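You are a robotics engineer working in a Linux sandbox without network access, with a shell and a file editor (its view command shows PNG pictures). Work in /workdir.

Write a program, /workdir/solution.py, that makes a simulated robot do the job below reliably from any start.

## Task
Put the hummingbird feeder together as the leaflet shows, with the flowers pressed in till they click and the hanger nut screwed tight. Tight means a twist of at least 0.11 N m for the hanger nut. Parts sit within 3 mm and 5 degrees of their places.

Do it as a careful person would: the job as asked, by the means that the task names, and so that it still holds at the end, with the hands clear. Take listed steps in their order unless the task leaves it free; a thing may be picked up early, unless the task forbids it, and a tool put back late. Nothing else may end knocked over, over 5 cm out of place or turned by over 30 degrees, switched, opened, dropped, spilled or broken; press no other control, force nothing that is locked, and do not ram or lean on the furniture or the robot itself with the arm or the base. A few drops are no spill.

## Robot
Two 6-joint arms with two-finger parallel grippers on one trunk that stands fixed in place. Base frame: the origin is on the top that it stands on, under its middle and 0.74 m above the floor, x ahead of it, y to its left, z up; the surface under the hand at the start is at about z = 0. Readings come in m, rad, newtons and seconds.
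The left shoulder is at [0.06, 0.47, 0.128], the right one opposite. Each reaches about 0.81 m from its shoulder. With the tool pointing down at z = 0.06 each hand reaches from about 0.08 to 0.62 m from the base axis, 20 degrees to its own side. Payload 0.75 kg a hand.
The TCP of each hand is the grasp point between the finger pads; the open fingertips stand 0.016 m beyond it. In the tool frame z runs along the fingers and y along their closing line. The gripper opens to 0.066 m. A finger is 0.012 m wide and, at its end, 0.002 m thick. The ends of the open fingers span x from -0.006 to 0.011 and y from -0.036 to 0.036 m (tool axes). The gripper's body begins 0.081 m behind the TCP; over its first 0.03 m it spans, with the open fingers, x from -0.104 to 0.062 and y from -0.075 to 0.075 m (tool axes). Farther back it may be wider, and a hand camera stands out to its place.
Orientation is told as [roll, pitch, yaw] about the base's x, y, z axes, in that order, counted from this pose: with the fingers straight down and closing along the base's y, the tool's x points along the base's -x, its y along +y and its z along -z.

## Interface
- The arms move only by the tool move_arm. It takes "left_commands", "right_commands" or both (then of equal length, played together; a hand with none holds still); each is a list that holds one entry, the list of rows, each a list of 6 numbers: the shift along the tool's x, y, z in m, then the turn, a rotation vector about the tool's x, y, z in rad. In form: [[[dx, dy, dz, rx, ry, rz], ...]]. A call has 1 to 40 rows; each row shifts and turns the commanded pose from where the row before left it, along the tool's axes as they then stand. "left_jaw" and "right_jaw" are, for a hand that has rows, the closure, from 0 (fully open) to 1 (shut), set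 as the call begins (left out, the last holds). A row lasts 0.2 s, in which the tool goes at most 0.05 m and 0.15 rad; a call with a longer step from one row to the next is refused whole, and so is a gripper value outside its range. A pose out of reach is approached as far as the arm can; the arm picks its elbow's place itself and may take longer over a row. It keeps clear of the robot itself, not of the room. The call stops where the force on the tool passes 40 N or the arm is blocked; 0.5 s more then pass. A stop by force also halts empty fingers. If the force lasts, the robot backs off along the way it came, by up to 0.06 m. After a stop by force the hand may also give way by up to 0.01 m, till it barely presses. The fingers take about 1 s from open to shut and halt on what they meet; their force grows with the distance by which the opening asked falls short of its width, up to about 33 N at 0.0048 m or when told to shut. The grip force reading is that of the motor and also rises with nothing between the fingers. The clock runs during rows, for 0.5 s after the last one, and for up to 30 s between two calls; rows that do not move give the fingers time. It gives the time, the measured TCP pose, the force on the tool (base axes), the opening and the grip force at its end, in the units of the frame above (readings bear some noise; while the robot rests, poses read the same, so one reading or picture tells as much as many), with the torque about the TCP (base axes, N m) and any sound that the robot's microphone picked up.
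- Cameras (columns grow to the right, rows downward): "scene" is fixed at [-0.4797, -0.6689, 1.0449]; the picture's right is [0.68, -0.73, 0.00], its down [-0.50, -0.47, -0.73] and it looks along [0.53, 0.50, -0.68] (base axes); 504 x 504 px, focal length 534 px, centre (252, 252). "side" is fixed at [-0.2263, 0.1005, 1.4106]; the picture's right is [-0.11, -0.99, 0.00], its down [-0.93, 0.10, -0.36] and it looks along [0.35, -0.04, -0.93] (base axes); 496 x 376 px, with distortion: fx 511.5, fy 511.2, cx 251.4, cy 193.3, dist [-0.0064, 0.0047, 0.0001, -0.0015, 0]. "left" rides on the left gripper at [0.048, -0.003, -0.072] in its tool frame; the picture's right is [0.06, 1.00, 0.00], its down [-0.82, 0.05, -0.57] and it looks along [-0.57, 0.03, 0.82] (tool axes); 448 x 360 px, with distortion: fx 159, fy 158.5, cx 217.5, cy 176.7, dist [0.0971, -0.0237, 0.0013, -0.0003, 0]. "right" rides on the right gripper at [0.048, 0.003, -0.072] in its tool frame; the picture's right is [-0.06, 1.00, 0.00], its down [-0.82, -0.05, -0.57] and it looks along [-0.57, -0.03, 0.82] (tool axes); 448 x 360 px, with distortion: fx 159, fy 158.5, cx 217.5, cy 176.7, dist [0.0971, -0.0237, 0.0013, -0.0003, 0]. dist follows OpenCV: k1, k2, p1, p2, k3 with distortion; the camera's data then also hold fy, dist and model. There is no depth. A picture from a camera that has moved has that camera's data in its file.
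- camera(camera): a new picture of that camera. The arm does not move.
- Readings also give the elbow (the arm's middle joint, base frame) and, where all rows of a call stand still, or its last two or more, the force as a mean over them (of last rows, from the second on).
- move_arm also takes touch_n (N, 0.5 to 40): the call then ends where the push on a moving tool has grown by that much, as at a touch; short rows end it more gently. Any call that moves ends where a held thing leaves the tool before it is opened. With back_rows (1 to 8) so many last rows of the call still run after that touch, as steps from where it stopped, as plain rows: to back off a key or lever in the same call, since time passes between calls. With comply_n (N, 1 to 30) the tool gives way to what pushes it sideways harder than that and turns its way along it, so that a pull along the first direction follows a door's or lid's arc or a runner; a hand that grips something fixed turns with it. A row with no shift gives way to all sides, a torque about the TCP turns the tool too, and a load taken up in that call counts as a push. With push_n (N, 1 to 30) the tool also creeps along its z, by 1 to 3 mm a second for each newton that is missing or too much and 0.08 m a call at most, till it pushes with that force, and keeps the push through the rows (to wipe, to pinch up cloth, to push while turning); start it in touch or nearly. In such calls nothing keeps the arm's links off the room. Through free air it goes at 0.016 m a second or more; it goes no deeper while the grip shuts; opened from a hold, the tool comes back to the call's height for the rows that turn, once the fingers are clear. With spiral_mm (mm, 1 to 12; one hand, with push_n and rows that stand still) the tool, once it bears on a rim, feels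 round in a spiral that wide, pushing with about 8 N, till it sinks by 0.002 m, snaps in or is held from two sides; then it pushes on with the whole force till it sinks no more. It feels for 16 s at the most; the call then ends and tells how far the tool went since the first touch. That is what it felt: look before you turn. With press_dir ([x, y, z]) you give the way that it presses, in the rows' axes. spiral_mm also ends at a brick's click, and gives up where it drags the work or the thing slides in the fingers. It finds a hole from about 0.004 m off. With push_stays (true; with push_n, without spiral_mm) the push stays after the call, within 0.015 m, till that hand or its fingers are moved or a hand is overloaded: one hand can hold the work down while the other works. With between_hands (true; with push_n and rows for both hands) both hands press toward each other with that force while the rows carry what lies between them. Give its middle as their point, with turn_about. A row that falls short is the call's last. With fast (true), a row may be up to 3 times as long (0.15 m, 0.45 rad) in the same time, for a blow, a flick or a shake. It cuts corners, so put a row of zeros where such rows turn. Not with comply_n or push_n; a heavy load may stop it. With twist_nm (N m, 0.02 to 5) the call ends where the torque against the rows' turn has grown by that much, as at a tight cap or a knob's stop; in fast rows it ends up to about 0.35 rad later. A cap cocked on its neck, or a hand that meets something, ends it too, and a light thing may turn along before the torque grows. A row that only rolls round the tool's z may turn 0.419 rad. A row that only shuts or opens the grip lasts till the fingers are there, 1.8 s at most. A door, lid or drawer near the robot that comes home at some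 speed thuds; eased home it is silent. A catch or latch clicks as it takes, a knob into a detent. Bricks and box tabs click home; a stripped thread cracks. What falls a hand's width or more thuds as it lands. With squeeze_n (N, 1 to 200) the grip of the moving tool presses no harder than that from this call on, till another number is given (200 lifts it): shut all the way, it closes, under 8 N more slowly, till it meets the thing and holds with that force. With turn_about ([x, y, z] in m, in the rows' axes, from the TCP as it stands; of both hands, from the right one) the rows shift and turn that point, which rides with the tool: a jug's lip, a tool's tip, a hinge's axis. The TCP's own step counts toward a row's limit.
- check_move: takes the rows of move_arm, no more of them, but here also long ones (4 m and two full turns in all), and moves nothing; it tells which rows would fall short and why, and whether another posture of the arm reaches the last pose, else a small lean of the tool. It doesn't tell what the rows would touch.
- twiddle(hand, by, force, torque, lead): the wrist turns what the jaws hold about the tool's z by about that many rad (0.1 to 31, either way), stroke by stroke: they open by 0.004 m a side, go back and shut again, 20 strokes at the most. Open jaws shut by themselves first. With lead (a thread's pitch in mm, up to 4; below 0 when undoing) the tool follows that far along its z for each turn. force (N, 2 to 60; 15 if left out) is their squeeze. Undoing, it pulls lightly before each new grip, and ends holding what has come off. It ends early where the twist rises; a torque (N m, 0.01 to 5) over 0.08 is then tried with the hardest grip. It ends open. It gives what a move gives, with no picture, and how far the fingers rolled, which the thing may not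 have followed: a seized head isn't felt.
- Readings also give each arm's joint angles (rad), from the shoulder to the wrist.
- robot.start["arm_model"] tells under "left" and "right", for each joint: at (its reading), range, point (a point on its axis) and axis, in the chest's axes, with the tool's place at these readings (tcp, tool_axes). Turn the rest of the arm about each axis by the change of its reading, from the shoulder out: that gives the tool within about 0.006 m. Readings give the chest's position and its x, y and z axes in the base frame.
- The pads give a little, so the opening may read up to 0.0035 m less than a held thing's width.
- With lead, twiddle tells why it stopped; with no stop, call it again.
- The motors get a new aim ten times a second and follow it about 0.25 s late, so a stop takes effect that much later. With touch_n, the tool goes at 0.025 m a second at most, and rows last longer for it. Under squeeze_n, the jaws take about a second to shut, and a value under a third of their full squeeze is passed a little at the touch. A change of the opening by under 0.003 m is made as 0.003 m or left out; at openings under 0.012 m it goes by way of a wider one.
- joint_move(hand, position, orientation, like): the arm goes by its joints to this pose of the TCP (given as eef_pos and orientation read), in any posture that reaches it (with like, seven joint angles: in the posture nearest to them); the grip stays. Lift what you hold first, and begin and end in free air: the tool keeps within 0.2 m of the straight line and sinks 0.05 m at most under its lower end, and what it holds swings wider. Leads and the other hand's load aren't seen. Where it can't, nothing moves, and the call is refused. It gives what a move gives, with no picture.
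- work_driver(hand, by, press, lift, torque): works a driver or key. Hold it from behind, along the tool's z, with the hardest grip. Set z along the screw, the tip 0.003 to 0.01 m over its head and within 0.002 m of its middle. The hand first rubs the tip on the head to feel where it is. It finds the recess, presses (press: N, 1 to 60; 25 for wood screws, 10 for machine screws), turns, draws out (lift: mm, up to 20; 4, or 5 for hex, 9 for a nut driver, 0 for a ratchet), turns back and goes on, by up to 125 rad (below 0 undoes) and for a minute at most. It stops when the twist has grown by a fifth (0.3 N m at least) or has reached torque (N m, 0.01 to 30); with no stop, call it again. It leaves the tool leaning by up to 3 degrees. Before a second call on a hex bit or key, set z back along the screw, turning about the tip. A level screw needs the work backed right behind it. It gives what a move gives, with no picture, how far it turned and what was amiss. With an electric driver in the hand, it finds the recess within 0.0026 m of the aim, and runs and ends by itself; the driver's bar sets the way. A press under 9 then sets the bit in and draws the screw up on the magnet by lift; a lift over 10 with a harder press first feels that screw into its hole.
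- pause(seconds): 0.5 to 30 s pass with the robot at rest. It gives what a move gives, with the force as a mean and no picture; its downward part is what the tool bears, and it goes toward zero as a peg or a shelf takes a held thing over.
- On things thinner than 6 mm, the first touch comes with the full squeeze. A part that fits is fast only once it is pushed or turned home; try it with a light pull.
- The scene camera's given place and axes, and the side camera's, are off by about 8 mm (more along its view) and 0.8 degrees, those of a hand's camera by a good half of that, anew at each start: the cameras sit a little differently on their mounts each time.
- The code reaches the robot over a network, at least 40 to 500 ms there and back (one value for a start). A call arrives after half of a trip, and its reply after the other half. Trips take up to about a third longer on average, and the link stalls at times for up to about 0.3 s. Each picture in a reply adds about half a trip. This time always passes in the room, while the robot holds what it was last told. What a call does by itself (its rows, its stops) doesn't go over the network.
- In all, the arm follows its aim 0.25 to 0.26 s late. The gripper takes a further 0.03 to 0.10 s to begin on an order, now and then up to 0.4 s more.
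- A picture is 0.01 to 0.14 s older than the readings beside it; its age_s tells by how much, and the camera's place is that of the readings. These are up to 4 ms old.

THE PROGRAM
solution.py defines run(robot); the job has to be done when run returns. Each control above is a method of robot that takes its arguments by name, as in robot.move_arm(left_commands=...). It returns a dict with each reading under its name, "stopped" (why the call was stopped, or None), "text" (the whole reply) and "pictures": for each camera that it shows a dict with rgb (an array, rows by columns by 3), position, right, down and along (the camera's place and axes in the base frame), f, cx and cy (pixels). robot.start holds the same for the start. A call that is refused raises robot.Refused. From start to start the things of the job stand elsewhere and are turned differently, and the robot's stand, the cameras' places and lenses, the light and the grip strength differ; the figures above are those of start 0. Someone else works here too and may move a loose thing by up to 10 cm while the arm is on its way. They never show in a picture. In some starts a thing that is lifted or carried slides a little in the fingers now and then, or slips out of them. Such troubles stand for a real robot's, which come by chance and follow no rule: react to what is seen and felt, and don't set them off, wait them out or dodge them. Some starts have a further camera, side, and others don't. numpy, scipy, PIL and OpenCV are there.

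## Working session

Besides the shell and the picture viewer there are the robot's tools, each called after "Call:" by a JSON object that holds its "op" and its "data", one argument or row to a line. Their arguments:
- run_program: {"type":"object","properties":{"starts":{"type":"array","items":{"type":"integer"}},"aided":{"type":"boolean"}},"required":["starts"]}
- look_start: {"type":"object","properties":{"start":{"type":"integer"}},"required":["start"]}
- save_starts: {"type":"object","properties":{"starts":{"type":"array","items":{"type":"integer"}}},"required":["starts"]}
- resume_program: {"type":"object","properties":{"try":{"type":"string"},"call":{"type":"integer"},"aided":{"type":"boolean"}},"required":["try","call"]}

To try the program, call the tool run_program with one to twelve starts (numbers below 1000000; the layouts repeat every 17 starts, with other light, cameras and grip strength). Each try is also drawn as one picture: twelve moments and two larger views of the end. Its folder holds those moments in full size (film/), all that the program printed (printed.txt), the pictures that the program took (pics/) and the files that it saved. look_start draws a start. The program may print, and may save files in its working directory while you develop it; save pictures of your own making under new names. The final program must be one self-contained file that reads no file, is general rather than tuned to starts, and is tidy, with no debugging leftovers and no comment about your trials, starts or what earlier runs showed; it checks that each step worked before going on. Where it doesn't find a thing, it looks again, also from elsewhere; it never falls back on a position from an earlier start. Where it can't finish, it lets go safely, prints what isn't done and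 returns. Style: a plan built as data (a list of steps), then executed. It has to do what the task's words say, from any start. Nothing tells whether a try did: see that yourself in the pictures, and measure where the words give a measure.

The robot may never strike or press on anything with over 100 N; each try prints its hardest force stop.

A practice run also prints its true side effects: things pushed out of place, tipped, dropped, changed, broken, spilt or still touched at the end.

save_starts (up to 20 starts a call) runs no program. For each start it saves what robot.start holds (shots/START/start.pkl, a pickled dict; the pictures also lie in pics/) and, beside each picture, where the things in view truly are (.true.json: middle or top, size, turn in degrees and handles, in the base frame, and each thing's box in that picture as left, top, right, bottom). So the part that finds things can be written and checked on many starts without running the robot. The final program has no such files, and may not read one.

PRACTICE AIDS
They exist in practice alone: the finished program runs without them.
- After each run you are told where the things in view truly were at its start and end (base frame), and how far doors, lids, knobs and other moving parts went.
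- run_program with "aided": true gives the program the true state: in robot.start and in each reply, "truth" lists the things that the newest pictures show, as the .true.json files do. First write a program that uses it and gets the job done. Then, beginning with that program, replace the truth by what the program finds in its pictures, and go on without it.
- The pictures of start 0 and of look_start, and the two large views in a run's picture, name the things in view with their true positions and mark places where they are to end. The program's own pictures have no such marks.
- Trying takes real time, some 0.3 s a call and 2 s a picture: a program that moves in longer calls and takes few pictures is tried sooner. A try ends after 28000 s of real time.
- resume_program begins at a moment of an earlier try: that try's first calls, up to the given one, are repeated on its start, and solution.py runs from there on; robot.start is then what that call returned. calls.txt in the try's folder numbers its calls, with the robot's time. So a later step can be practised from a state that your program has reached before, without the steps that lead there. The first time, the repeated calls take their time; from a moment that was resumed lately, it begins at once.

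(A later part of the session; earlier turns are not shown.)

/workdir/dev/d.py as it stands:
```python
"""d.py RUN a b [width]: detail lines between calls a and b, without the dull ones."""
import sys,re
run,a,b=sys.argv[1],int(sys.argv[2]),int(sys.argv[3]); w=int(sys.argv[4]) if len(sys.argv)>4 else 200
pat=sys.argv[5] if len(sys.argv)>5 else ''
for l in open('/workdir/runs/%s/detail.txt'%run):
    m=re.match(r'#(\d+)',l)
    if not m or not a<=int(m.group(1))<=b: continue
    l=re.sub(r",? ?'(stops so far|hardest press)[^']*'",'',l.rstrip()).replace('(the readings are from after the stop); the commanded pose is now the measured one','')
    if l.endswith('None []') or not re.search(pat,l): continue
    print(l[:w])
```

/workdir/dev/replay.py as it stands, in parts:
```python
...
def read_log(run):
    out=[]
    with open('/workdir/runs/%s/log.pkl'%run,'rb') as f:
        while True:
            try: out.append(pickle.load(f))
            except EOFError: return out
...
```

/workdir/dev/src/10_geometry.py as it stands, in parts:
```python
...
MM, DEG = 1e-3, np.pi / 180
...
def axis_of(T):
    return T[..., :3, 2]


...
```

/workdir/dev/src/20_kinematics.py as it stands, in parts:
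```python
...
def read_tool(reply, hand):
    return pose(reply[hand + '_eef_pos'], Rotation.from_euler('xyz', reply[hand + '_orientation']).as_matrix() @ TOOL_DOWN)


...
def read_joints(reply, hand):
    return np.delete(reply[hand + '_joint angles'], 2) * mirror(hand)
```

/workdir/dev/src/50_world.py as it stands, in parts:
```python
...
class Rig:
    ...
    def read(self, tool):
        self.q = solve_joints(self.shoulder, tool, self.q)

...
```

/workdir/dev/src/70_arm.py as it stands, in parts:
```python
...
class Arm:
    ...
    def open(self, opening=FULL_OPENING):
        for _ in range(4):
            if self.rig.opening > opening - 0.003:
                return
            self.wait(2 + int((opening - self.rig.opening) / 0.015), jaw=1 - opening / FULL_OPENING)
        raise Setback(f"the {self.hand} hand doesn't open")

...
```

```bash
cd /workdir/dev; cat replay.py | head -30; cat > t51.py <<'EOF'
from sn import *
import sys,re
for run in sys.argv[1:]:
    L=[x for x in read_log(run) if not isinstance(x[2],str)]
    ns=[int(l.split()[0][1:]) for l in open('/workdir/runs/%s/detail.txt'%run) if 'STROKE' in l]
    hand=[k for k in L[ns[-1]][1] if k.endswith('commands')][0][:-9]
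    out=[];prev=None;tot=0
    for n in range(ns[-2]-4,ns[-1]+3):
        name,kw,r=L[n]
        if name!='move_arm': continue
        tr={o['name']:o for o in r.get('truth') or []}
        if 'hanger nut' not in tr or 'feeder basin' not in tr: continue
        rel=tr['hanger nut']['yaw']-tr['feeder basin']['yaw']
        if prev is not None: tot+=-((rel-prev+180)%360-180)
        prev=rel; tw=-axis_of(read_tool(r,hand))@r[hand+'_ft_torque']
        out.append('%d/%d/%d:%d%s'%(read_joints(r,hand)[5]/DEG,tot,tr['feeder basin']['yaw'],tw*1e3,'o'*(r[hand+'_grip_width']>.03)))
    print(run,'(wrist/nut-rel/basin:torque)',' '.join(out))
EOF
python3 t51.py 031_start47 031_start40 031_start44 031_start38 031_start48 031_start43 031_start41 031_start37 031_start39 031_start42 031_start45 031_start46
```

```text
import pickle
def read_log(run):
    out=[]
    with open('/workdir/runs/%s/log.pkl'%run,'rb') as f:
        while True:
            try: out.append(pickle.load(f))
            except EOFError: return out
class Replay:
    replay=True
    class Refused(Exception): pass
    def __init__(s,run): s.L=read_log(run); s.start=s.L[0][2]; s.i=0
    def __getattr__(s,name):
        def call(**kw):
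            s.i+=1
            if s.i>=len(s.L): raise SystemExit('log ends')
            n,k,r=s.L[s.i]
            if n!=name: raise SystemExit('diverged at %d: %s vs %s'%(s.i,name,n))
            if isinstance(r,str): raise s.Refused(r)
            return r
        return call
031_start47 (wrist/nut-rel/basin:torque) 111/0/-19:60 127/16/-19:51 143/31/-19:70 159/48/-19:80 159/48/-19:-108 159/48/-19:29o -159/48/-19:-40o -160/48/-19:-60o -160/48/-19:-39 -160/48/-19:0 -145/63/-19:100 -129/79/-19:121 -113/95/-19:211 -108/99/-20:111 -92/115/-20:180 -88/119/-20:200 -83/124/-20:200 -78/129/-20:221 -74/133/-20:251 -69/138/-20:231 -69/138/-20:30 -69/138/-20:-18o -70/138/-20:-49o
031_start40 (wrist/nut-rel/basin:torque) 127/0/-89:139 132/4/-89:56 148/20/-89:108 159/32/-89:43 159/32/-89:-81 159/32/-89:29o -160/32/-89:-59o -160/32/-89:-60o -160/32/-89:-49o -160/31/-89:-59 -160/32/-89:0 -144/47/-89:99 -128/63/-89:98 -113/79/-89:90 -96/95/-89:70 -81/110/-90:251 -76/114/-90:241 -76/114/-90:-144 -76/114/-90:39o -76/114/-90:-21o
031_start44 (wrist/nut-rel/basin:torque) 110/0/118:114 127/16/118:104 143/32/118:135 158/45/116:367 158/46/116:-85 158/46/116:-73o -160/46/116:-62o -160/46/116:-80o -160/46/116:-77o -160/46/116:84o -160/46/116:100o -160/46/116:49o -160/46/116:-2 -160/46/116:-66 -145/61/116:204 -140/66/116:202 -135/70/116:203 -131/71/116:259 -126/71/116:143 -111/74/111:399 -111/73/110:-1 -111/73/110:-5o -111/73/110:-51o
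031_start38 (wrist/nut-rel/basin:torque) 111/0/-160:56 127/16/-160:111 143/32/-160:80 159/48/-160:256 159/47/-161:-61 159/47/-161:-59o -159/47/-161:-52o -159/47/-161:-111o -160/47/-161:10o -160/47/-161:-29 -160/47/-161:23 -144/63/-161:183 -139/67/-161:95 -124/83/-161:137 -107/100/-161:70 -92/115/-161:250 -87/120/-161:263 -87/120/-161:-19 -87/120/-161:40o -87/120/-161:-79o
031_start48 (wrist/nut-rel/basin:torque) 111/0/89:48 127/15/88:102 143/31/88:58 159/47/88:91 159/47/88:69 159/47/88:68o -160/47/88:-80o -160/47/88:-29o -160/47/88:-43o -160/47/88:-50o -160/47/88:-90o -160/47/88:22 -160/47/88:-36 -145/62/88:111 -129/79/88:109 -113/95/88:125 -97/111/88:122 -81/127/88:109 -65/143/88:269 -60/148/88:259 -60/148/88:46 -60/148/88:-57o -60/148/88:-41o
031_start43 (wrist/nut-rel/basin:torque) 111/0/-23:78 127/16/-23:63 143/33/-23:78 159/49/-23:53 159/49/-23:-35 159/49/-23:-58o -160/49/-23:-52o -160/49/-23:-62o -160/49/-23:-76o -160/49/-23:-22o -160/49/-23:-53o -160/49/-23:-22o -160/49/-23:44 -160/49/-23:-9 -145/64/-23:142 -140/69/-23:83 -124/84/-23:137 -120/88/-23:122 -104/93/-23:208 -99/92/-24:320 -95/93/-26:400 -95/93/-26:-128 -95/93/-26:13o -95/93/-26:-35o
031_start41 (wrist/nut-rel/basin:torque) 111/0/-174:40 127/16/-174:78 143/32/-174:78 159/48/-174:66 159/48/-174:-168 158/48/-174:-45o -160/48/-174:-62o -160/48/-174:-3o -160/48/-174:-31o -160/48/-174:-43o -160/48/-174:55o -160/48/-174:-43 -160/48/-174:26 -145/63/-174:59 -129/79/-174:80 -113/95/-174:141 -108/100/-174:118 -93/115/-174:173 -88/121/-174:160 -83/125/-174:149 -79/130/-174:243 -74/130/-174:214 -70/130/-174:144 -65/130/-174:86 -49/130/175:330 -44/130/171:351 -44/130/171:-148 -44/130/171:-61o -44/130/171:-24o
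031_start37 (wrist/nut-rel/basin:torque) 110/0/68:91 127/16/68:138 143/32/68:144 158/48/68:168 159/48/68:-105 159/48/68:33o -160/48/68:-50o -160/48/68:-32o -160/48/68:-69 -160/48/68:29 -145/63/68:99 -129/79/68:121 -113/95/68:200 -108/100/68:129 -92/116/68:269 -88/121/68:268 -88/121/68:-13 -88/121/68:-50o -88/121/68:-92o
031_start39 (wrist/nut-rel/basin:torque) 111/0/79:71 127/16/79:92 143/32/79:81 159/48/79:111 159/49/79:-110 159/49/79:-69o -159/49/79:-69o -160/49/79:-69o -160/49/80:-1 -160/49/80:8 -145/65/80:107 -129/72/79:210 -124/76/79:109 -108/90/79:52 -92/106/79:89 -77/106/73:300 -72/111/73:264 -72/111/73:-99 -72/111/73:-59o -72/111/73:-69o
031_start42 (wrist/nut-rel/basin:torque) 111/0/-27:80 127/16/-27:119 143/32/-27:69 158/47/-27:73 158/47/-27:-57 158/47/-27:-35o -160/47/-27:-28o -161/47/-27:-49o -161/47/-27:-46o -161/47/-27:-9o -161/47/-27:0o -161/47/-27:85 -161/47/-27:-6 -145/62/-27:82 -129/78/-27:126 -113/94/-27:55 -97/110/-27:169 -92/115/-27:87 -77/130/-27:97 -61/139/-27:134 -56/139/-29:350 -52/144/-29:254 -52/144/-29:-150 -52/144/-29:0o -52/144/-29:-23o
031_start45 (wrist/nut-rel/basin:torque) 110/0/79:107 127/17/79:79 143/33/79:120 158/48/79:63 158/49/79:-131 158/49/79:-52o -159/49/79:-67o -160/49/79:-28o -160/49/79:-58 -160/48/79:-87 -145/64/79:86 -129/80/79:88 -113/96/79:85 -97/112/79:131 -81/121/75:186 -76/125/75:57 -60/135/75:128 -44/151/75:111 -28/166/74:52 -12/167/63:233 -8/167/63:323 -3/167/62:367 -3/167/62:-195 -3/167/62:-52o -4/167/62:-81o
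031_start46 (wrist/nut-rel/basin:torque) 116/0/-35:113 132/16/-35:68 149/32/-35:111 159/43/-35:64 159/43/-35:-99 159/43/-35:-53o -160/43/-35:-62o -160/43/-35:-50o -160/43/-35:-10o -160/43/-35:29o -160/43/-35:53o -160/43/-35:52o -160/43/-35:24 -160/43/-35:61 -145/59/-35:77 -129/75/-35:86 -113/91/-35:72 -97/107/-35:82 -81/123/-35:178 -76/124/-38:114 -60/138/-38:382 -55/139/-40:200 -51/142/-40:421 -51/143/-40:-95 -51/142/-40:-90o -51/142/-40:0o
```

```bash
cd /workdir/dev; cat > t52.py <<'EOF'
from sn import *
import sys,re
for run in sys.argv[1:]:
    L=[x for x in read_log(run) if not isinstance(x[2],str)]
    D=open('/workdir/runs/%s/detail.txt'%run).read().splitlines()
    ns=[int(l.split()[0][1:]) for l in D if 'STROKE' in l]; n0=[int(l.split()[0][1:]) for l in D if 'PECK nut' in l][-1]
    hand=[k for k in L[ns[-1]][1] if k.endswith('commands')][0][:-9]
    out=[];prev=None;tot=0;w0=None;first=None
    for n in range(n0,ns[-1]+1):
        name,kw,r=L[n]
        if name!='move_arm': continue
        tr={o['name']:o for o in r.get('truth') or []}
        if 'hanger nut' not in tr or 'feeder basin' not in tr: continue
        rel=tr['hanger nut']['yaw']-tr['feeder basin']['yaw']
        if prev is not None: tot+=-((rel-prev+180)%360-180)
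        else: first=rel
        prev=rel; tw=-axis_of(read_tool(r,hand))@r[hand+'_ft_torque']; w=read_joints(r,hand)[5]
        if w0 is not None and w-w0>.05 and r[hand+'_grip_width']<.03: out.append((tot,tw*1e3,tr['feeder basin']['yaw'],r[hand+'_grip_force']))
        w0=w
    print(run,'first %d final rel %d grip %.0f'%(first%360,prev%360,out[-1][3]),' '.join('%d:%d'%o[:2]+('' if o[2]==p[2] else '(b%+d)'%((o[2]-p[2]+180)%360-180)) for p,o in zip(out[-14:],out[-13:])))
EOF
python3 t52.py $(ls /workdir/runs | grep 031); grep -h "how far\|turned" /workdir/runs/031_start47/printed.txt | head -3; tail -5 /workdir/runs/031_start47/calls.txt
```

```text
031_start37 first 182 final rel 30 grip 31 2143:75 2159:82 2175:106 2191:91 2207:138 2223:144 2239:168 2254:99 2270:121 2286:200 2291:129 2307:269 2312:268
031_start38 first 185 final rel 29 grip 33 2147:70 2164:81 2180:64 2196:56 2212:111 2228:80 2244:256 2259:183(b-1) 2263:95 2279:137 2296:70 2311:250 2316:263
031_start39 first 247 final rel 106 grip 28 2158:39 2174:80 2190:71 2206:92 2222:81 2238:111 2255:107(b+1) 2262:210(b-1) 2266:109 2280:52 2296:89 2296:300(b-6) 2301:264
031_start40 first 174 final rel 20 grip 29 2152:101 2168:62 2184:68 2200:139 2204:56 2220:108 2232:43 2247:99 2263:98 2279:90 2295:70 2310:251(b-1) 2314:241
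031_start41 first 152 final rel 352 grip 23 2253:59 2269:80 2285:141 2290:118 2305:173 2311:160 2315:149 2320:243 2320:214 2320:144 2320:86 2320:330(b-11) 2320:351(b-4)
031_start42 first 182 final rel 11 grip 33 2187:80 2203:119 2219:69 2234:73 2249:82 2265:126 2281:55 2297:169 2302:87 2317:97 2326:134 2326:350(b-2) 2331:254
031_start43 first 341 final rel 220 grip 26 2156:38 2173:90 2188:78 2204:63 2221:78 2237:53 2252:142 2257:83 2272:137 2276:122 2281:208 2280:320(b-1) 2281:400(b-2)
031_start44 first 74 final rel 321 grip 23 2151:70 2167:48 2183:107 2200:114 2216:104 2232:135 2245:367(b-2) 2261:204 2266:202 2270:203 2271:259 2271:143 2274:399(b-5)
031_start45 first 260 final rel 63 grip 32 2238:63 2254:86 2270:88 2286:85 2302:131 2311:186(b-4) 2315:57 2325:128 2341:111 2356:52(b-1) 2357:233(b-11) 2357:323 2357:367(b-1)
031_start46 first 4 final rel 190 grip 30 2191:113 2207:68 2223:111 2234:64 2250:77 2266:86 2282:72 2298:82 2314:178 2315:114(b-3) 2329:382 2330:200(b-2) 2333:421
031_start47 first 211 final rel 45 grip 32 2204:51 2219:70 2236:80 2251:100 2267:121 2283:211 2287:111(b-1) 2303:180 2307:200 2312:200 2317:221 2321:251 2326:231
031_start48 first 296 final rel 121 grip 33 2155:81 2171:87 2187:48 2202:102(b-1) 2218:58 2234:91 2249:111 2266:109 2282:125 2298:122 2314:109 2330:269 2335:259
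776 1144.9 s move_arm
777 1145.7 s move_arm
778 1145.8 s camera
779 1149.0 s move_arm
780 1153.2 s move_arm
```

```bash
cd /workdir/dev; python3 d.py 031_start46 305 480 200; echo; python3 d.py 031_start47 185 240 220
```

```text
#308 look right w47.5 mo0.86 fl0.98 MISS
#308 APPROACH flower@table p[ 303.5 -390.9   -0.1] tilt 0.5 az -176 spin -4.2 sup 0.98/1.00 TRUE [325, -383, 13] foot 0.0 tilt 0 right pitch 30 final True q [-0.15 -0.08  2.33  0.57  1.03  1.04]
#315 look right w25.5 mo0.76 fl0.92 MISS  flower@right p[-8.2  0.4 30.3] tilt 1.0 az 145 spin 23.2 sup 0.92/0.88 TRUE [328, -384, 61] foot 0.048 tilt 2
#320 look right w25.5 ba0.78 co0.76 sh0.74 fl0.93 fl0.83 fl0.87 fl0.91 MISS  flower@right p[-7.3  1.  31.4] tilt 1.2 az -156 spin 23.1 sup 0.83/0.92 TRUE [366, 15, 66] foot 0.053 tilt 3
#323 look right w25.5 ba0.85 co0.75 fl0.93 fl0.88 fl0.89 fl0.83 MISS  flower@right p[-7.1  1.1 32.4] tilt 0.8 az 178 spin 23.2 sup 0.88/0.89 TRUE [356, 41, 58] foot 0.044 tilt 3
#328   PECK flower aim [ 0.  0. 12.] got [ 0.8 -0.4  9.6] False F [-1.7, -3.7, 5.0]
#333   PECK flower aim [-0.5  0.5  9.6] got [-0.4  1.7  9.9] False F [-1.0, 0.4, 11.5]
#335   PECK flower aim [-1.  -0.5  9.9] got [-2.  -1.   9.7] False F [-3.8, -5.3, 4.8]
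#338 look right w25.5 ba0.88 co0.77 fl0.91 fl0.81 fl0.96 MISS  flower@right p[-6.9  1.  32.6] tilt 0.3 az -170 spin 23.3 sup 0.81/0.84 TRUE [355, 41, 50] foot 0.036 tilt 4
#347   PECK flower aim [ 0.  -1.  10.2] got [ 0.9 -1.7  9.7] False F [0.2, 3.2, 9.7]
#355   PECK flower aim [-1.   1.  10.2] got [0.2 0.7 9.5] False F [-1.9, -4.6, 5.8]
#363   PECK flower aim [-2.   0.5 10.2] got [-2.9  1.5 10. ] False F [-1.2, -2.5, 4.6]
#366 look right w25.5 ba0.88 co0.75 tu0.75 fl0.91 fl0.81 fl0.94 fl0.71 MISS  flower@right p[-6.8  1.  32.6] tilt 0.6 az -137 spin 23.4 sup 0.81/0.86 TRUE [354, 45, 52] foot 0.039 tilt 5
#373   PECK flower aim [-1.5 -1.  10.4] got [-0.4  0.2  9.5] False F [-2.1, -5.3, 5.7]
#381   PECK flower aim [-1.5 -1.5 10.4] got [-1.1 -2.5  9.7] False F [-0.5, 0.0, 10.2]
#387   PECK flower aim [-2.  -0.5 10.4] got [-2.7  2.3  9.8] False F [-2.0, -3.5, 4.8]
#390 look right w25.5 ba0.89 co0.75 fl0.88 fl0.84 fl0.93 MISS  flower@right p[-6.5  1.1 32.4] tilt 0.1 az -130 spin 23.4 sup 0.84/0.91 TRUE [353, 45, 52] foot 0.037 tilt 7
#398   PECK flower aim [-1.5 -1.  11.1] got [-1.4 -2.2 10.2] False F [-2.3, -5.3, 5.7]
#405   PECK flower aim [-2.  -0.5 11.1] got [-1.2  0.1  9.9] False F [-1.5, -4.1, 4.6]
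#412   PECK flower aim [-2.5 -0.5 11.1] got [-1.9  0.6  9.9] False F [-2.7, -5.6, 6.2]
#415 look right w25.5 ba0.90 co0.81 tu0.78 fl0.88 fl0.85 fl0.92 MISS  flower@right p[-6.7  1.1 32.9] tilt 0.3 az -126 spin 23.6 sup 0.85/0.85 TRUE [355, 44, 51] foot 0.037 tilt 7
#415 SETBACK the flower doesn't go in ['plant', 'descend', 'enter']
#418 look right w25.5 ba0.84 co0.82 sh0.80 tu0.71 fl0.93 fl0.85 fl0.89 fl0.91 MISS  flower@right p[-6.9  1.1 33.4] tilt 0.4 az -162 spin 23.6 sup 0.85/0.92 TRUE [355, 43, 96] foot 0.082 tilt 7
#422 look right w25.5 nu0.86 fl0.93 MISS  flower@right p[-6.4  1.4 32.1] tilt 1.6 az -130 spin 23.3 sup 0.93/0.84 TRUE [178, -77, 63] foot 0.049 tilt 8
#429 look right w37.2 nu0.98 fl0.99 MISS
#429 PUT flower@table p[163.5 -79.9  -0. ] tilt 0.2 az -81 spin 23.5 sup 0.99/1.00 TRUE [177, -78, 13] foot 0.0 tilt 0
#432 look right w47.1 mo0.85 fl0.99 MISS
#432 APPROACH flower@table p[ 216.5 -435.1   -0. ] tilt 0.2 az 97 spin 16.7 sup 0.99/1.00 TRUE [241, -430, 13] foot 0.0 tilt 0 right pitch 30 final True q [ 0.53 -0.02  2.25 -0.23  1.34 -0.29]
#438 look right w24.7 fl0.98 MISS  flower@right p[-6.5  1.5 30.2] tilt 1.6 az -44 spin 3.9 sup 0.98/0.86 TRUE [243, -429, 59] foot 0.046 tilt 3
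#441 look right w24.7 ba0.77 co0.79 nu0.58 fl0.91 fl0.94 fl0.97 fl0.95 MISS  flower@right p[-7.1  2.  29.7] tilt 2.5 az 83 spin 4.0 sup 0.97/0.82 TRUE [350, -18, 112] foot 0.099 tilt 2
#444 look right w24.7 ba0.84 co0.77 fl0.95 fl0.97 fl0.80 fl0.72 MISS  flower@right p[-7.3  1.9 30.6] tilt 0.9 az 123 spin 3.7 sup 0.80/0.89 TRUE [356, 42, 56] foot 0.043 tilt 1
#449   PECK flower aim [ 0.  0. 12.] got [0.7 0.  5.9] True F [0.5, 0.5, 1.9]
#454   t=680.2 move_arm None ['heard: snap']
#454   press 7 True [346.1  34.6  19.5] F [1.1, 4.4, 9.0]
#455   press 0 True [346.2  34.4  19.7] F [1.3, 2.7, 2.3]
#459 look right w37.6 ba0.79 co0.75 fl0.92 fl0.72 fl0.96 fl0.96 fl0.89 MISS
#459 LEFT flower@cover p[15.  45.5  0.9] tilt 0.2 az -147 spin -12.3 sup 0.96/1.00 TRUE [356, 43, 33] foot 0.02 tilt 0
#459 STEP press in flower 4 of 5 True t 685.6 real 307 cpu 12
#465 look left w47.5 ba0.83 nu0.76 fl0.90 MISS
#465 APPROACH flower@table p[163.3 -79.8  -0. ] tilt 0.4 az -89 spin 24.1 sup 0.90/1.00 TRUE [177, -78, 13] foot 0.0 tilt 0 left pitch 30 final True q [-1.16  0.68  1.18 -0.44  1.23 -1.55]
#478 look left w25.5 nu0.86 fl0.94 MISS  flower@left p[-8.  -0.1 30.4] tilt 0.6 az -117 spin -28.1 sup 0.94/0.82 TRUE [176, -77, 57] foot 0.044 tilt 0

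#188 look right w25.4 fl0.86 MISS  flower@right p[13.8  0.6 -0.4] tilt 177.5 az 75 spin -31.5 sup 0.86/0.70 TRUE [136, -301, 58] foot 0.045 tilt 180
#193 look right w24.6 fl0.62 MISS  flower@right p[14.5  0.4 -0.6] tilt 84.4 az 120 spin -33.0 sup 0.62/0.52 TRUE [161, 98, 54] foot 0.035 tilt 87
#201 look right w37.5 fl0.66 MISS st
#201 PUT flower@table p[149.9 122.7   2.1] tilt 59.4 az -70 spin -21.7 sup 0.74/1.00 TRUE [162, 102, 13] foot -0.004 tilt 90
#205 look right w47.5  MISS st,fl
#208 look right w47.5 st0.71 fl0.65 MISS
#213 look left w47.5  MISS fl
#216 look left w47.5 ba0.65 co0.91 fl0.89 MISS fl
#219 look left w47.5 nu0.83 MISS fl,fl
#223 look right w47.5 ba0.83 tu0.71 fl0.81 MISS fl
#228 look left w47.5 nu0.89 MISS fl,fl
#228 APPROACH flower@table p[158.5 110.   24.9] tilt 176.3 az 154 spin 20.7 sup None TRUE [162, 102, 13] foot -0.004 tilt 90 left pitch 42 final False q [-1.77  0.11  2.33  1.08  0.82  1.07]
#239 look left w37.8 nu0.78 fl0.73 MISS fl
#239 SETBACK the flower wasn't gripped ['plant', 'bring', 'grip']
```

```bash
cd /workdir/dev; ls; wc -l src/*; ls /workdir; ls /workdir/runs 2>/dev/null | tail -30
```

```text
aims.py
at.py
ba.py
batch.py
bfit.pkl
bfit.py
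bfit2.pkl
bfit2.py
build.py
cam0.pkl
common.py
cp.bin
cp.py
cp2.bin
d.py
e.py
e1.py
exp
explib.py
g1.png
g2.png
g3.png
grab.py
grav.py
kfit.py
kin.py
lib.py
meas0.py
mksnaps.py
moves.py
o1.txt
o2.txt
rec.py
replay.py
rp.py
sfm.py
sn.py
snaps
src
src_027
src_030
st.py
sub.py
t1.py
t10.py
t11.py
t12.py
t13.py
t14.py
t15.py
t16.py
t17.py
t2.py
t20.py
t21.py
t22.py
t23.py
t24.py
t25.py
t26.py
t27.py
t28.py
t29.py
t3.py
t30.py
t31.py
t32.py
t33.py
t34.py
t35.py
t36.py
t37.py
t38.py
t39.py
t4.py
t40.py
t41.py
t42.py
t43.py
t44.py
t45.py
t46.py
t47.py
t48.py
t49.py
t5.py
t50.py
t51.py
t52.py
t6.py
t7.py
t8.py
t9.py
viz.py
vv.py
    16 src/00_head.py
   123 src/10_geometry.py
    61 src/20_kinematics.py
     8 src/29_shapes_head.py
   136 src/30_shapes_core.py
    32 src/31_shapes.py
   148 src/40_picture.py
   154 src/45_match.py
   404 src/50_world.py
   154 src/60_space.py
   225 src/70_arm.py
    62 src/75_survey.py
   274 src/80_grasps.py
   472 src/85_job.py
    60 src/90_plan.py
  2329 total
dev
pics
runs
shots
solution.py
start0
027_start8
027_start9
028_start0
028_start1
029_start0
029_start1
030_start1
030_start12
030_start16
030_start2
030_start20
030_start24
030_start25
030_start28
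030_start32
030_start5
030_start6
030_start9
031_start37
031_start38
031_start39
031_start40
031_start41
031_start42
031_start43
031_start44
031_start45
031_start46
031_start47
031_start48
```

```bash
cd /workdir/dev; cat src/85_job.py
```

```text
# ---------------------------------------------------------------- handling the parts

SPOTS = level_grid([-0.004] * 2, [0.0042] * 2, 0.0005).reshape(-1, 3)
WRIST_TURN = 2.8
TIGHTENING = 0.16  # N m over the twist of the running nut


def tight(rises):
    return (rises[-4:] > TIGHTENING).sum() >= 2


def next_peck(misses):
    """The offset at which a hole is likeliest to be hit, after misses at some others."""
    def catch(spots):
        return np.exp(-(cdist(SPOTS[:, :2], spots[:, :2]) / 0.0015) ** 2)

    chance = np.exp(-(np.linalg.norm(SPOTS, axis=1) / 0.0024) ** 2) * (1 - 0.85 * catch(misses)).prod(1)
    return SPOTS[(chance @ catch(SPOTS)).argmax()]


class Job:
    """The two arms at work on the feeder."""

    def __init__(self, robot):
        self.robot, self.world = robot, World(robot.start)
        self.arms = {hand: Arm(robot, self.world, hand) for hand in HANDS}

    def other(self, arm):
        return next(a for a in self.arms.values() if a is not arm)

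    def park(self, arm):
        if np.abs(arm.q - PARKED * mirror(arm.hand)).max() > 0.1:
            arm.travel(PARKED * mirror(arm.hand))

    # Looking

    def look_round(self):
        """Finds the parts, the leaflet and the rack, and learns the arms' errors on the way."""
        world, shots, views = self.world, [], []
        for arm in self.arms.values():
            world.observe(arm.rig, self.robot.start['pictures'][arm.hand])
            arm.line(shifted(arm.tool, np.array([-0.03, 0, max(0.28 - pos(arm.tool)[2], 0.01)])), 0.03)
        for arm in self.arms.values():
            self.park(arm)
        for arm in self.arms.values():
            for q in survey_joints(arm.rig):
                arm.steer(between(arm.q, q, 0.06))
                shots.append((arm.rig, arm.snap()))
                world.observe(*shots[-1])
            arm.steer(between(arm.q, PARKED * mirror(arm.hand), 0.06))
        for rig, data in shots:
            picture = world.observe(rig, data)
            views.append((rig.camera(), picture))
        for arm in self.arms.values():
            arm.take(arm.reply)
        find_fixtures(world, views)

    def views(self, point, far, count):
        """Looks at a point from several sides, one after another."""
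        world, taken = self.world, []
        options = [(arm, q) for arm in self.arms.values() for q in view_joints(Space(world, arm.rig, parked=True), point, far)]
        for _ in range(min(count, len(options))):
            def cost(option):
                arm, q = option
                way = unit(pos(arm.rig.chain(q)[2] @ arm.rig.eye()) - point)
                alike = max((way @ seen for seen in taken), default=0)
                return np.linalg.norm((q - arm.q) * JOINT_LEVERS) + 4 * max(alike - 0.5, 0)

            arm, q = min(options, key=cost)
            self.look_from(arm, q)
            taken.append(unit(pos(arm.rig.camera()) - point))
            yield arm

    def look_from(self, arm, q):
        self.park(self.other(arm))
        arm.travel(q)
        arm.look()

    def search(self, thing):
        """Looks for a part, one view after another: where it was last, at patches of its colour, all over the table."""
        world, visited = self.world, []
        last = [thing.place()] if thing.known else []
        arms = sorted(self.arms.values(), key=lambda arm: sum(np.linalg.norm(arm.rig.shoulder - place) for place in last))
        lookouts = [(arm, q) for arm in arms for q in survey_joints(arm.rig)]
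        while lookouts:
            places = [place for place in last + world.hints[thing.kind][::-1]
                      if all(np.linalg.norm(place - seen) > 0.05 for seen in visited)]
            if places and len(visited) < 5:
                visited.append(places[0])
                yield from self.views(places[0], 0.24, 2 + (len(visited) == 1))
                continue
            arm, q = lookouts.pop(0)
            if Space(world, arm.rig, parked=True).clearance(q, arm.balls()) > 0.015:
                self.look_from(arm, q)
                yield arm

    def find(self, thing):
        if not thing.sure and not any(thing.sure for _ in self.search(thing)):
            raise Setback(f"the {thing.kind} isn't to be seen")

    def study(self, thing):
        """Judges from close by how a loose part lies; true if that came off."""
        for arm in self.views(thing.place(), 0.2, 2):
            self.world.recheck(arm.rig, arm.picture, thing)
            if thing.judged_from < 0.28:
                return True
        return False

    # Taking and letting go

    def approach(self, thing, seat):
        """Brings a hand before a part and looks at it; gives the arm, its grasp and the seat that it serves, if any."""
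        if any(arm.load for arm in self.arms.values()):
            raise Setback('a hand is still full')
        target, seen_by, blind = seat, None, 0
        for _ in range(8):
            if not thing.sure:
                self.find(thing)
                target, seen_by = seat, None
            _, hand, T = best_pick(self.world, thing, seat)
            if hand:
                target = seat
            elif target is not seat:
                _, hand, T = best_pick(self.world, thing, target)
            if not hand and thing.holder is None and thing.kind != 'basin':
                if thing.judged_from > 0.28 and self.study(thing):
                    continue
                target = best_stopover(self.world, thing, seat)
                _, hand, T = best_pick(self.world, thing, target)
            if not hand:
                break
            arm = self.arms[hand]
            if arm is seen_by and arm.near(backed(T), 0.02, 0.25):
                return arm, T, target
            self.park(self.other(arm))
            opening = widest_opening(Space(self.world, arm.rig, [thing]), thing.kind, T)
            arm.travel(arm.rig.joints_for(backed(T)), jaw=1 - opening / FULL_OPENING)
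            picture = arm.look()
            if thing.kind != 'basin':
                self.world.recheck(arm.rig, picture, thing)
                blind += thing.match is None
                thing.misses = int(thing.match is None and blind < 3)
                if thing.misses:
                    arm.rig.shun()
            seen_by = arm
        raise Setback(f"the {thing.kind} can't be got at")

    def grip(self, thing, seat):
        """Closes a hand on a part; gives the arm and the seat to go to."""
        arm, T, target = self.approach(thing, seat)
        arm.open(widest_opening(Space(self.world, arm.rig, [thing]), thing.kind, T))
        arm.line(backed(T, 0.015))
        arm.settle(backed(T, 0.015), 2 * MM, PAD, tries=6)
        arm.line(T, 0.006)
        arm.settle(T, 1.2 * MM, PAD, tries=4)
        arm.shut()
        if not arm.filled(thing.kind):
            self.let_go(arm, thing)
            arm.look()
            raise Setback(f"the {thing.kind} wasn't gripped")
        local = inv(arm.tool) @ thing.world()
        local = shifted(local, -apply(local, UP * FITS[thing.kind].grip) * [0, 1, 0])
        jolt = spread([1.5 * MM, 1.5 * MM, 0.8 * MM], [0.02, 0.02, 0.15], rot(arm.tool).T)
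        self.world.put(thing, arm.rig, arm.tool @ local, pivoted(jolt, pos(local) - PAD))
        return arm, target

    def check_hold(self, arm, thing):
        """Sees how a part sits in the fingers."""
        arm.look()
        if not arm.filled(thing.kind):
            raise Setback(f'the {thing.kind} slipped out of the fingers')

    def lift(self, arm, thing):
        """Raises a part off what it lies on, or off the rod, unless it hangs free."""
        low = Space(self.world, arm.rig).room(arm.tool, arm.balls()) < 0.022
        height = max(LIFT * low, (ROD_TOP + 0.015 - thing.floor()) * on_rod(self.world, thing))
        if height > 0:
            arm.line(shifted(arm.tool, UP * height), 0.01)
        self.check_hold(arm, thing)

    def let_go(self, arm, thing):
        arm.open(opening_for(thing.kind))
        arm.line(backed(arm.tool), 0.012)

    def put_down(self, arm, thing, frame):
        """Lowers a part on to the table and leaves it there."""
        T = frame @ inv(thing.local)
        arm.line(shifted(T, UP * 0.008), 0.008)
        arm.settle(shifted(T, UP * 0.008), MM, PAD)
        arm.line(shifted(T, -UP * 0.003), 0.003, free=False)
        R = thing.shape.settled(rot(frame))
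        self.world.put(thing, None, thing.shape.resting(thing.place(), R), table_spread(thing.shape, R, 0.003, 0.1))
        self.let_go(arm, thing)
        self.world.recheck(arm.rig, arm.look(), thing)

    # Carrying

    def best_frame(self, arm, thing, seat):
        """The best of a seat's frames for the part as it is held."""
        tools = seat.frames @ inv(thing.local)
        merit = seat.rate(Space(self.world, arm.rig, [thing]), thing.kind, tools, margin=0.3)
        merit -= seat.costs + arm.rig.effort(arm.rig.joints_for(shifted(tools, UP * seat.rise)))
        if thing.kind == 'cover' and seat.final:
            merit[np.arange(len(merit)) % (len(SPINS) // 5) > 0] -= 2.5
        if not np.isfinite(merit).any():
            raise Setback(f"the {thing.kind} can't be put in its place as it is held")
        return seat.frames[merit.argmax()]

    def sight(self, arm, thing, above):
        """Looks at the feeder past the part in the hand, from as near a pose of the tool as will do; true if it is seen."""
        rig, basin = arm.rig, self.world['basin']
        hidden = 1 - np.uint8(arm.picture.blocked)
        blank(hidden, rig.lens, apply(inv(rig.eye()) @ thing.local, thing.shape.hull))
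        shifts = np.array([far * heading(spin) + UP * up for far in (0.03, 0.06, 0.1, 0.15, 0.2, 0.25)
                           for spin in SPINS[::2] for up in (-0.08, -0.04, 0.01, 0.06)])
        tools = shifted(above, shifts)
        uv = rig.lens.project(apply(inv(tools @ rig.eye()) @ basin.world(), basin.shape.hull[basin.shape.hull[:, 2] < 0.03][::3]))
        share = (rig.lens.inside(uv, 12) * sample(hidden, uv)).mean(1)
        q = rig.joints_for(tools)
        merit = np.minimum(share, 0.8) - 2 * np.linalg.norm(shifts, axis=1) - 0.5 * rig.distaste(q)
        merit[~in_range(q, 0.05) | (Space(self.world, rig).clearance(q, arm.balls()) < 0.02)] = -np.inf
        if np.isfinite(merit).any():
            arm.travel(q[merit.argmax()])
        self.check_hold(arm, thing)
        seen = any(part.match for part in basin.with_riders(self.world) if part.big)
        if not seen:
            rig.shun()
        return seen

    def carry(self, arm, thing, seat):
        """Brings a part over its seat, after a look at the feeder; gives the part's pose in the seat."""
        sighted, there = not seat.final, False
        for _ in range(7):
            frame = self.best_frame(arm, thing, seat_of(self.world, thing.kind) if seat.final else seat)
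            above = shifted(frame, UP * seat.rise) @ inv(thing.local)
            if not sighted:
                sighted = self.sight(arm, thing, above)
            elif there and arm.near(above, 0.012, 0.15):
                return frame
            else:
                arm.travel(arm.rig.joints_for(above))
                self.check_hold(arm, thing)
                there = True
        raise Setback(f"the {thing.kind} doesn't come over its place")

    def move_feeder(self, shift):
        """Lifts the feeder a little by its rod, and shifts or turns it."""
        basin = self.world['basin']
        arm, _ = self.grip(basin, shift)
        start = basin.world()
        motions = shift.motions(pos(start), easing(max(np.linalg.norm(shift.by) / 0.008, abs(shift.spin) / 0.07)))
        lifted = shifted(arm.tool, UP * shift.rise)
        arm.line(lifted, 0.004)
        arm.steer(arm.rig.joints_for(motions @ lifted))
        self.check_hold(arm, basin)
        self.put_down(arm, basin, basin.shape.resting(basin.place(), rot(squared(basin))))

    def bring(self, thing):
        """Brings a part over its seat on the feeder, if need be by way of the table; gives the arm."""
        for _ in range(7):
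            self.find(thing)
            self.find(self.world['basin'])
            shift = best_shift(self.world, thing, EASY if thing.kind == 'flower' else 0)
            if shift:
                self.move_feeder(shift)
                continue
            arm, seat = self.grip(thing, seat_of(self.world, thing.kind))
            self.lift(arm, thing)
            seat = seat or spare_seat(self.world, thing)
            frame = self.carry(arm, thing, seat)
            if seat.final:
                return arm
            self.put_down(arm, thing, frame)
        raise Setback(f"the {thing.kind} doesn't get to the feeder")

    # Fitting

    def over_seat(self, thing, tool=None):
        """Where the mouth of a held part is, now or in a pose of the tool, from where it will be in the seat under it."""
        mouth, T = UP * FITS[thing.kind].mouth, thing.world() if tool is None else tool @ thing.local
        return apply(T, mouth) - apply(seat_under(self.world, thing), mouth)

    def tool_over_seat(self, thing, offset):
        return shifted(seat_under(self.world, thing), offset) @ inv(thing.local)

    def peck(self, arm, thing, offset, depth):
        """Lowers a part gently through some offset from its seat to a depth under that; gives where it caught, if it did."""
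        level = self.tool_over_seat(thing, offset)
        arm.line(shifted(level, UP * 0.006), 0.006)
        touch = arm.sink(level, apply(thing.local, UP * FITS[thing.kind].mouth), depth)
        if not arm.filled(thing.kind):
            raise Setback(f'the {thing.kind} slipped out of the fingers')
        return None if touch is None else self.over_seat(thing, touch)

    def enter(self, arm, thing, rim):
        """Feels a part past a rim at some height over its seat: it pecks here and there, and looks again now and then."""
        misses, depth = np.zeros((0, 3)), min(0.006, rim - 0.003)
        for count in range(1, 13):
            level = max(misses[:, 2].max(), rim - 0.0025) if len(misses) else rim
            miss = self.peck(arm, thing, next_peck(misses) + UP * level, depth)
            if miss is None or self.over_seat(thing)[2] < 0.0035 or 'snap' in arm.sounds:
                return
            misses = np.r_[misses, [miss]]
            if count % 3 == 0:
                arm.line(shifted(arm.tool, UP * 0.008), 0.006)
                before = self.over_seat(thing)
                self.check_hold(arm, thing)
                misses += self.over_seat(thing) - before
                if tilt_of(thing.world()) > 12 * DEG:
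                    break
        raise Setback(f"the {thing.kind} doesn't go in")

    def descend(self, arm, thing):
        """Takes a part down into its seat, a little at a time so that it can't press hard on the way."""
        def height():
            return self.over_seat(thing)[2]

        arm.sounds = ''
        for rim in [rim for rim in rims(thing.kind) if rim < height() + 0.004] + [0.0]:
            for stop in np.arange(rim + 0.009, height() - 0.008, 0.02)[::-1]:
                arm.line(self.tool_over_seat(thing, UP * stop), 0.008, free=False)
                if height() > stop + 0.007:
                    self.enter(arm, thing, height())
            if rim:
                self.enter(arm, thing, rim)
        arm.sink(self.tool_over_seat(thing, 0), apply(thing.local, UP * FITS[thing.kind].mouth), 0.001)

    def leave(self, arm, thing, holder):
        """Leaves a part in its seat, and looks at it there."""
        seat = seat_under(self.world, thing)
        if thing.done:
            self.world.put(thing, holder, seat, spread(0.3 * MM, [0.004, 0.004, 0.1]))
        else:
            T = pose(np.r_[pos(seat)[:2], pos(thing.world())[2]], rot(squared(thing)))
            self.world.put(thing, holder, T, spread([0.8 * MM, 0.8 * MM, 2.5 * MM], [0.02, 0.02, 0.05]))
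        self.let_go(arm, thing)
        arm.look()

    def stack(self, kind):
        """Slides a part down the rod."""
        thing = self.world[kind]
        arm = self.bring(thing)
        self.descend(arm, thing)
        self.leave(arm, thing, self.world['basin'])
        thing.done = seated(thing)

    def push_home(self, arm, point, forces):
        """Presses ever harder till there is a click."""
        q, at = arm.q.copy(), apply(arm.tool, point)
        for force in forces:
            if 'snap' in arm.sounds or not arm.press(force, point, q) or np.linalg.norm((apply(arm.tool, point) - at)[:2]) > 0.004:
                break
        arm.press(0, point)
        return 'snap' in arm.sounds

    def poke(self, flower):
        """Presses a flower that sits loose in its hole with the shut fingertips."""
        arm, T, _ = self.approach(flower, Seat(spun(flower.world()), 0.027))
        tip = min(FINGER_ENDS, key=lambda end: apply(T, end)[2])
        T = pose(apply(flower.world(), UP * flower.shape.height) - rot(T) @ tip, rot(T))
        arm.shut()
        arm.sounds = ''
        arm.line(shifted(T, UP * 0.006))
        arm.settle(shifted(T, UP * 0.006), MM, tip)
        arm.line(shifted(T, -UP * 0.004), 0.003, free=False)
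        flower.done = self.push_home(arm, tip, (7, 12, 17, 22, 28))
        arm.line(backed(shifted(T, UP * 0.008)))
        arm.look()

    def plant(self):
        """Presses one more flower into the cover."""
        world, cover = self.world, self.world['cover']
        flower = min((t for t in world.all_of('flower') if not t.done),
                     key=lambda t: 0.3 * t.tries + (np.linalg.norm(t.place() - cover.place()) + (not t.sure) * 0.2 if t.known else 0.9))
        flower.tries += 1
        if flower.sure and seated(flower):
            return self.poke(flower)
        if flower.holder is cover:
            world.release(flower)
        arm = self.bring(flower)
        self.descend(arm, flower)
        if self.over_seat(flower)[2] > 0.005 and 'snap' not in arm.sounds:
            raise Setback("the flower isn't in its hole")
        flower.done = self.push_home(arm, pos(flower.local), (7, 12, 17))
        self.leave(arm, flower, cover)

    def make_room(self):
        """Moves the feeder to where a hand can turn the nut from straight above."""
        self.find(self.world['basin'])
        shift = best_shift(self.world, self.world['nut'], EASY)
        if shift:
            self.move_feeder(shift)

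    def sound(self, arm, nut):
        """Touches the rod's tip with the nut's face, beside the bore, and takes the nut's height in the hand from that."""
        rim = FITS['nut'].plug
        if self.peck(arm, nut, arm.tool[:3, 1] * 0.0065 + UP * (rim + 0.002), 0.008) is None:
            raise Setback("the rod's tip isn't where it was seen")
        nut.local = inv(arm.tool) @ shifted(nut.world(), UP * (rim - self.over_seat(nut)[2]))
        arm.line(shifted(arm.tool, UP * 0.006), 0.006)

    def stroke(self, arm, nut, twists):
        """Takes the nut afresh and turns it as far as the wrist goes, in small steps near its seat; true once it is tight."""
        pad = PAD * [0, 1, 1]
        arm.open(opening_for('nut'))
        arm.roll(-WRIST_TURN - arm.aim[5])
        arm.look()
        R = swing(axis_of(arm.tool), -UP) @ rot(arm.tool)
        arm.settle(pose(apply(nut.world(), UP * FITS['nut'].grip) - R @ pad, R), MM, pad, tries=4)
        arm.shut()
        if not arm.filled('nut'):
            raise Setback("the nut wasn't gripped")
        arm.press(5, pad)
        rises = np.zeros(1)
        while arm.aim[5] < WRIST_TURN - 0.05 and not tight(rises):
            step = min(0.08 if rises[-1] > 0.07 else 1.4 if pos(nut.local)[2] > NUT_HOME + 0.0025 else 0.28, WRIST_TURN - arm.aim[5])
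            twists.append(arm.roll(step))
            rises = np.array(twists) - np.percentile(twists, 35)
            nut.local = shifted(nut.local, -UP * min(step * PITCH / (2 * np.pi), max(pos(nut.local)[2] - NUT_HOME, 0)))
        arm.press(0, pad)
        return tight(rises)

    def screw(self):
        """Sets the nut on the rod and turns it down till it is tight."""
        world, nut = self.world, self.world['nut']
        if nut.holder is None:
            arm = self.bring(nut)
            self.sound(arm, nut)
            self.descend(arm, nut)
            arm.press(0, PAD)
            world.put(nut, world['basin'], seat_under(world, nut), spread([0.3 * MM, 0.3 * MM, 0.5 * MM], 0.005))
        else:
            arm, T, _ = self.approach(nut, seat_of(world, 'nut'))
            arm.line(T, 0.008)
        twists = []
        nut.done = any(self.stroke(arm, nut, twists) for _ in range(12))
        self.let_go(arm, nut)
        arm.look()

    # Setbacks and checks

    def start_afresh(self):
        for arm in self.arms.values():
            arm.rig.shunned.clear()

    def recover(self):
        """Frees the hands after a setback: a part still held is set down, one that has slipped is taken for lost."""
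        for arm in self.arms.values():
            thing = arm.load
            arm.rig.shun()
            if thing and not arm.filled(thing.kind):
                self.world.lose(thing, landings(self.world, thing))
            elif thing and thing.kind == 'basin':
                self.put_down(arm, thing, thing.shape.resting(thing.place(), rot(squared(thing))))
            elif thing:
                self.lift(arm, thing)
                self.put_down(arm, thing, self.carry(arm, thing, spare_seat(self.world, thing)))
            if Space(self.world, arm.rig).clearance(arm.q, arm.balls()) < 0.01 or thing and thing.misses:
                arm.open(min(max(arm.rig.opening + 0.012, opening_for(thing.kind) if thing else 0), FULL_OPENING))
                arm.line(backed(arm.tool))

    def inspect(self):
        """Looks at the finished feeder from two sides, and takes the hands away."""
        list(self.views(self.world['basin'].place(), 0.26, 2))
        self.clear_hands()

    def clear_hands(self):
        for arm in self.arms.values():
            self.park(arm)

    def planted(self):
        return sum(flower.done for flower in self.world.all_of('flower'))
```

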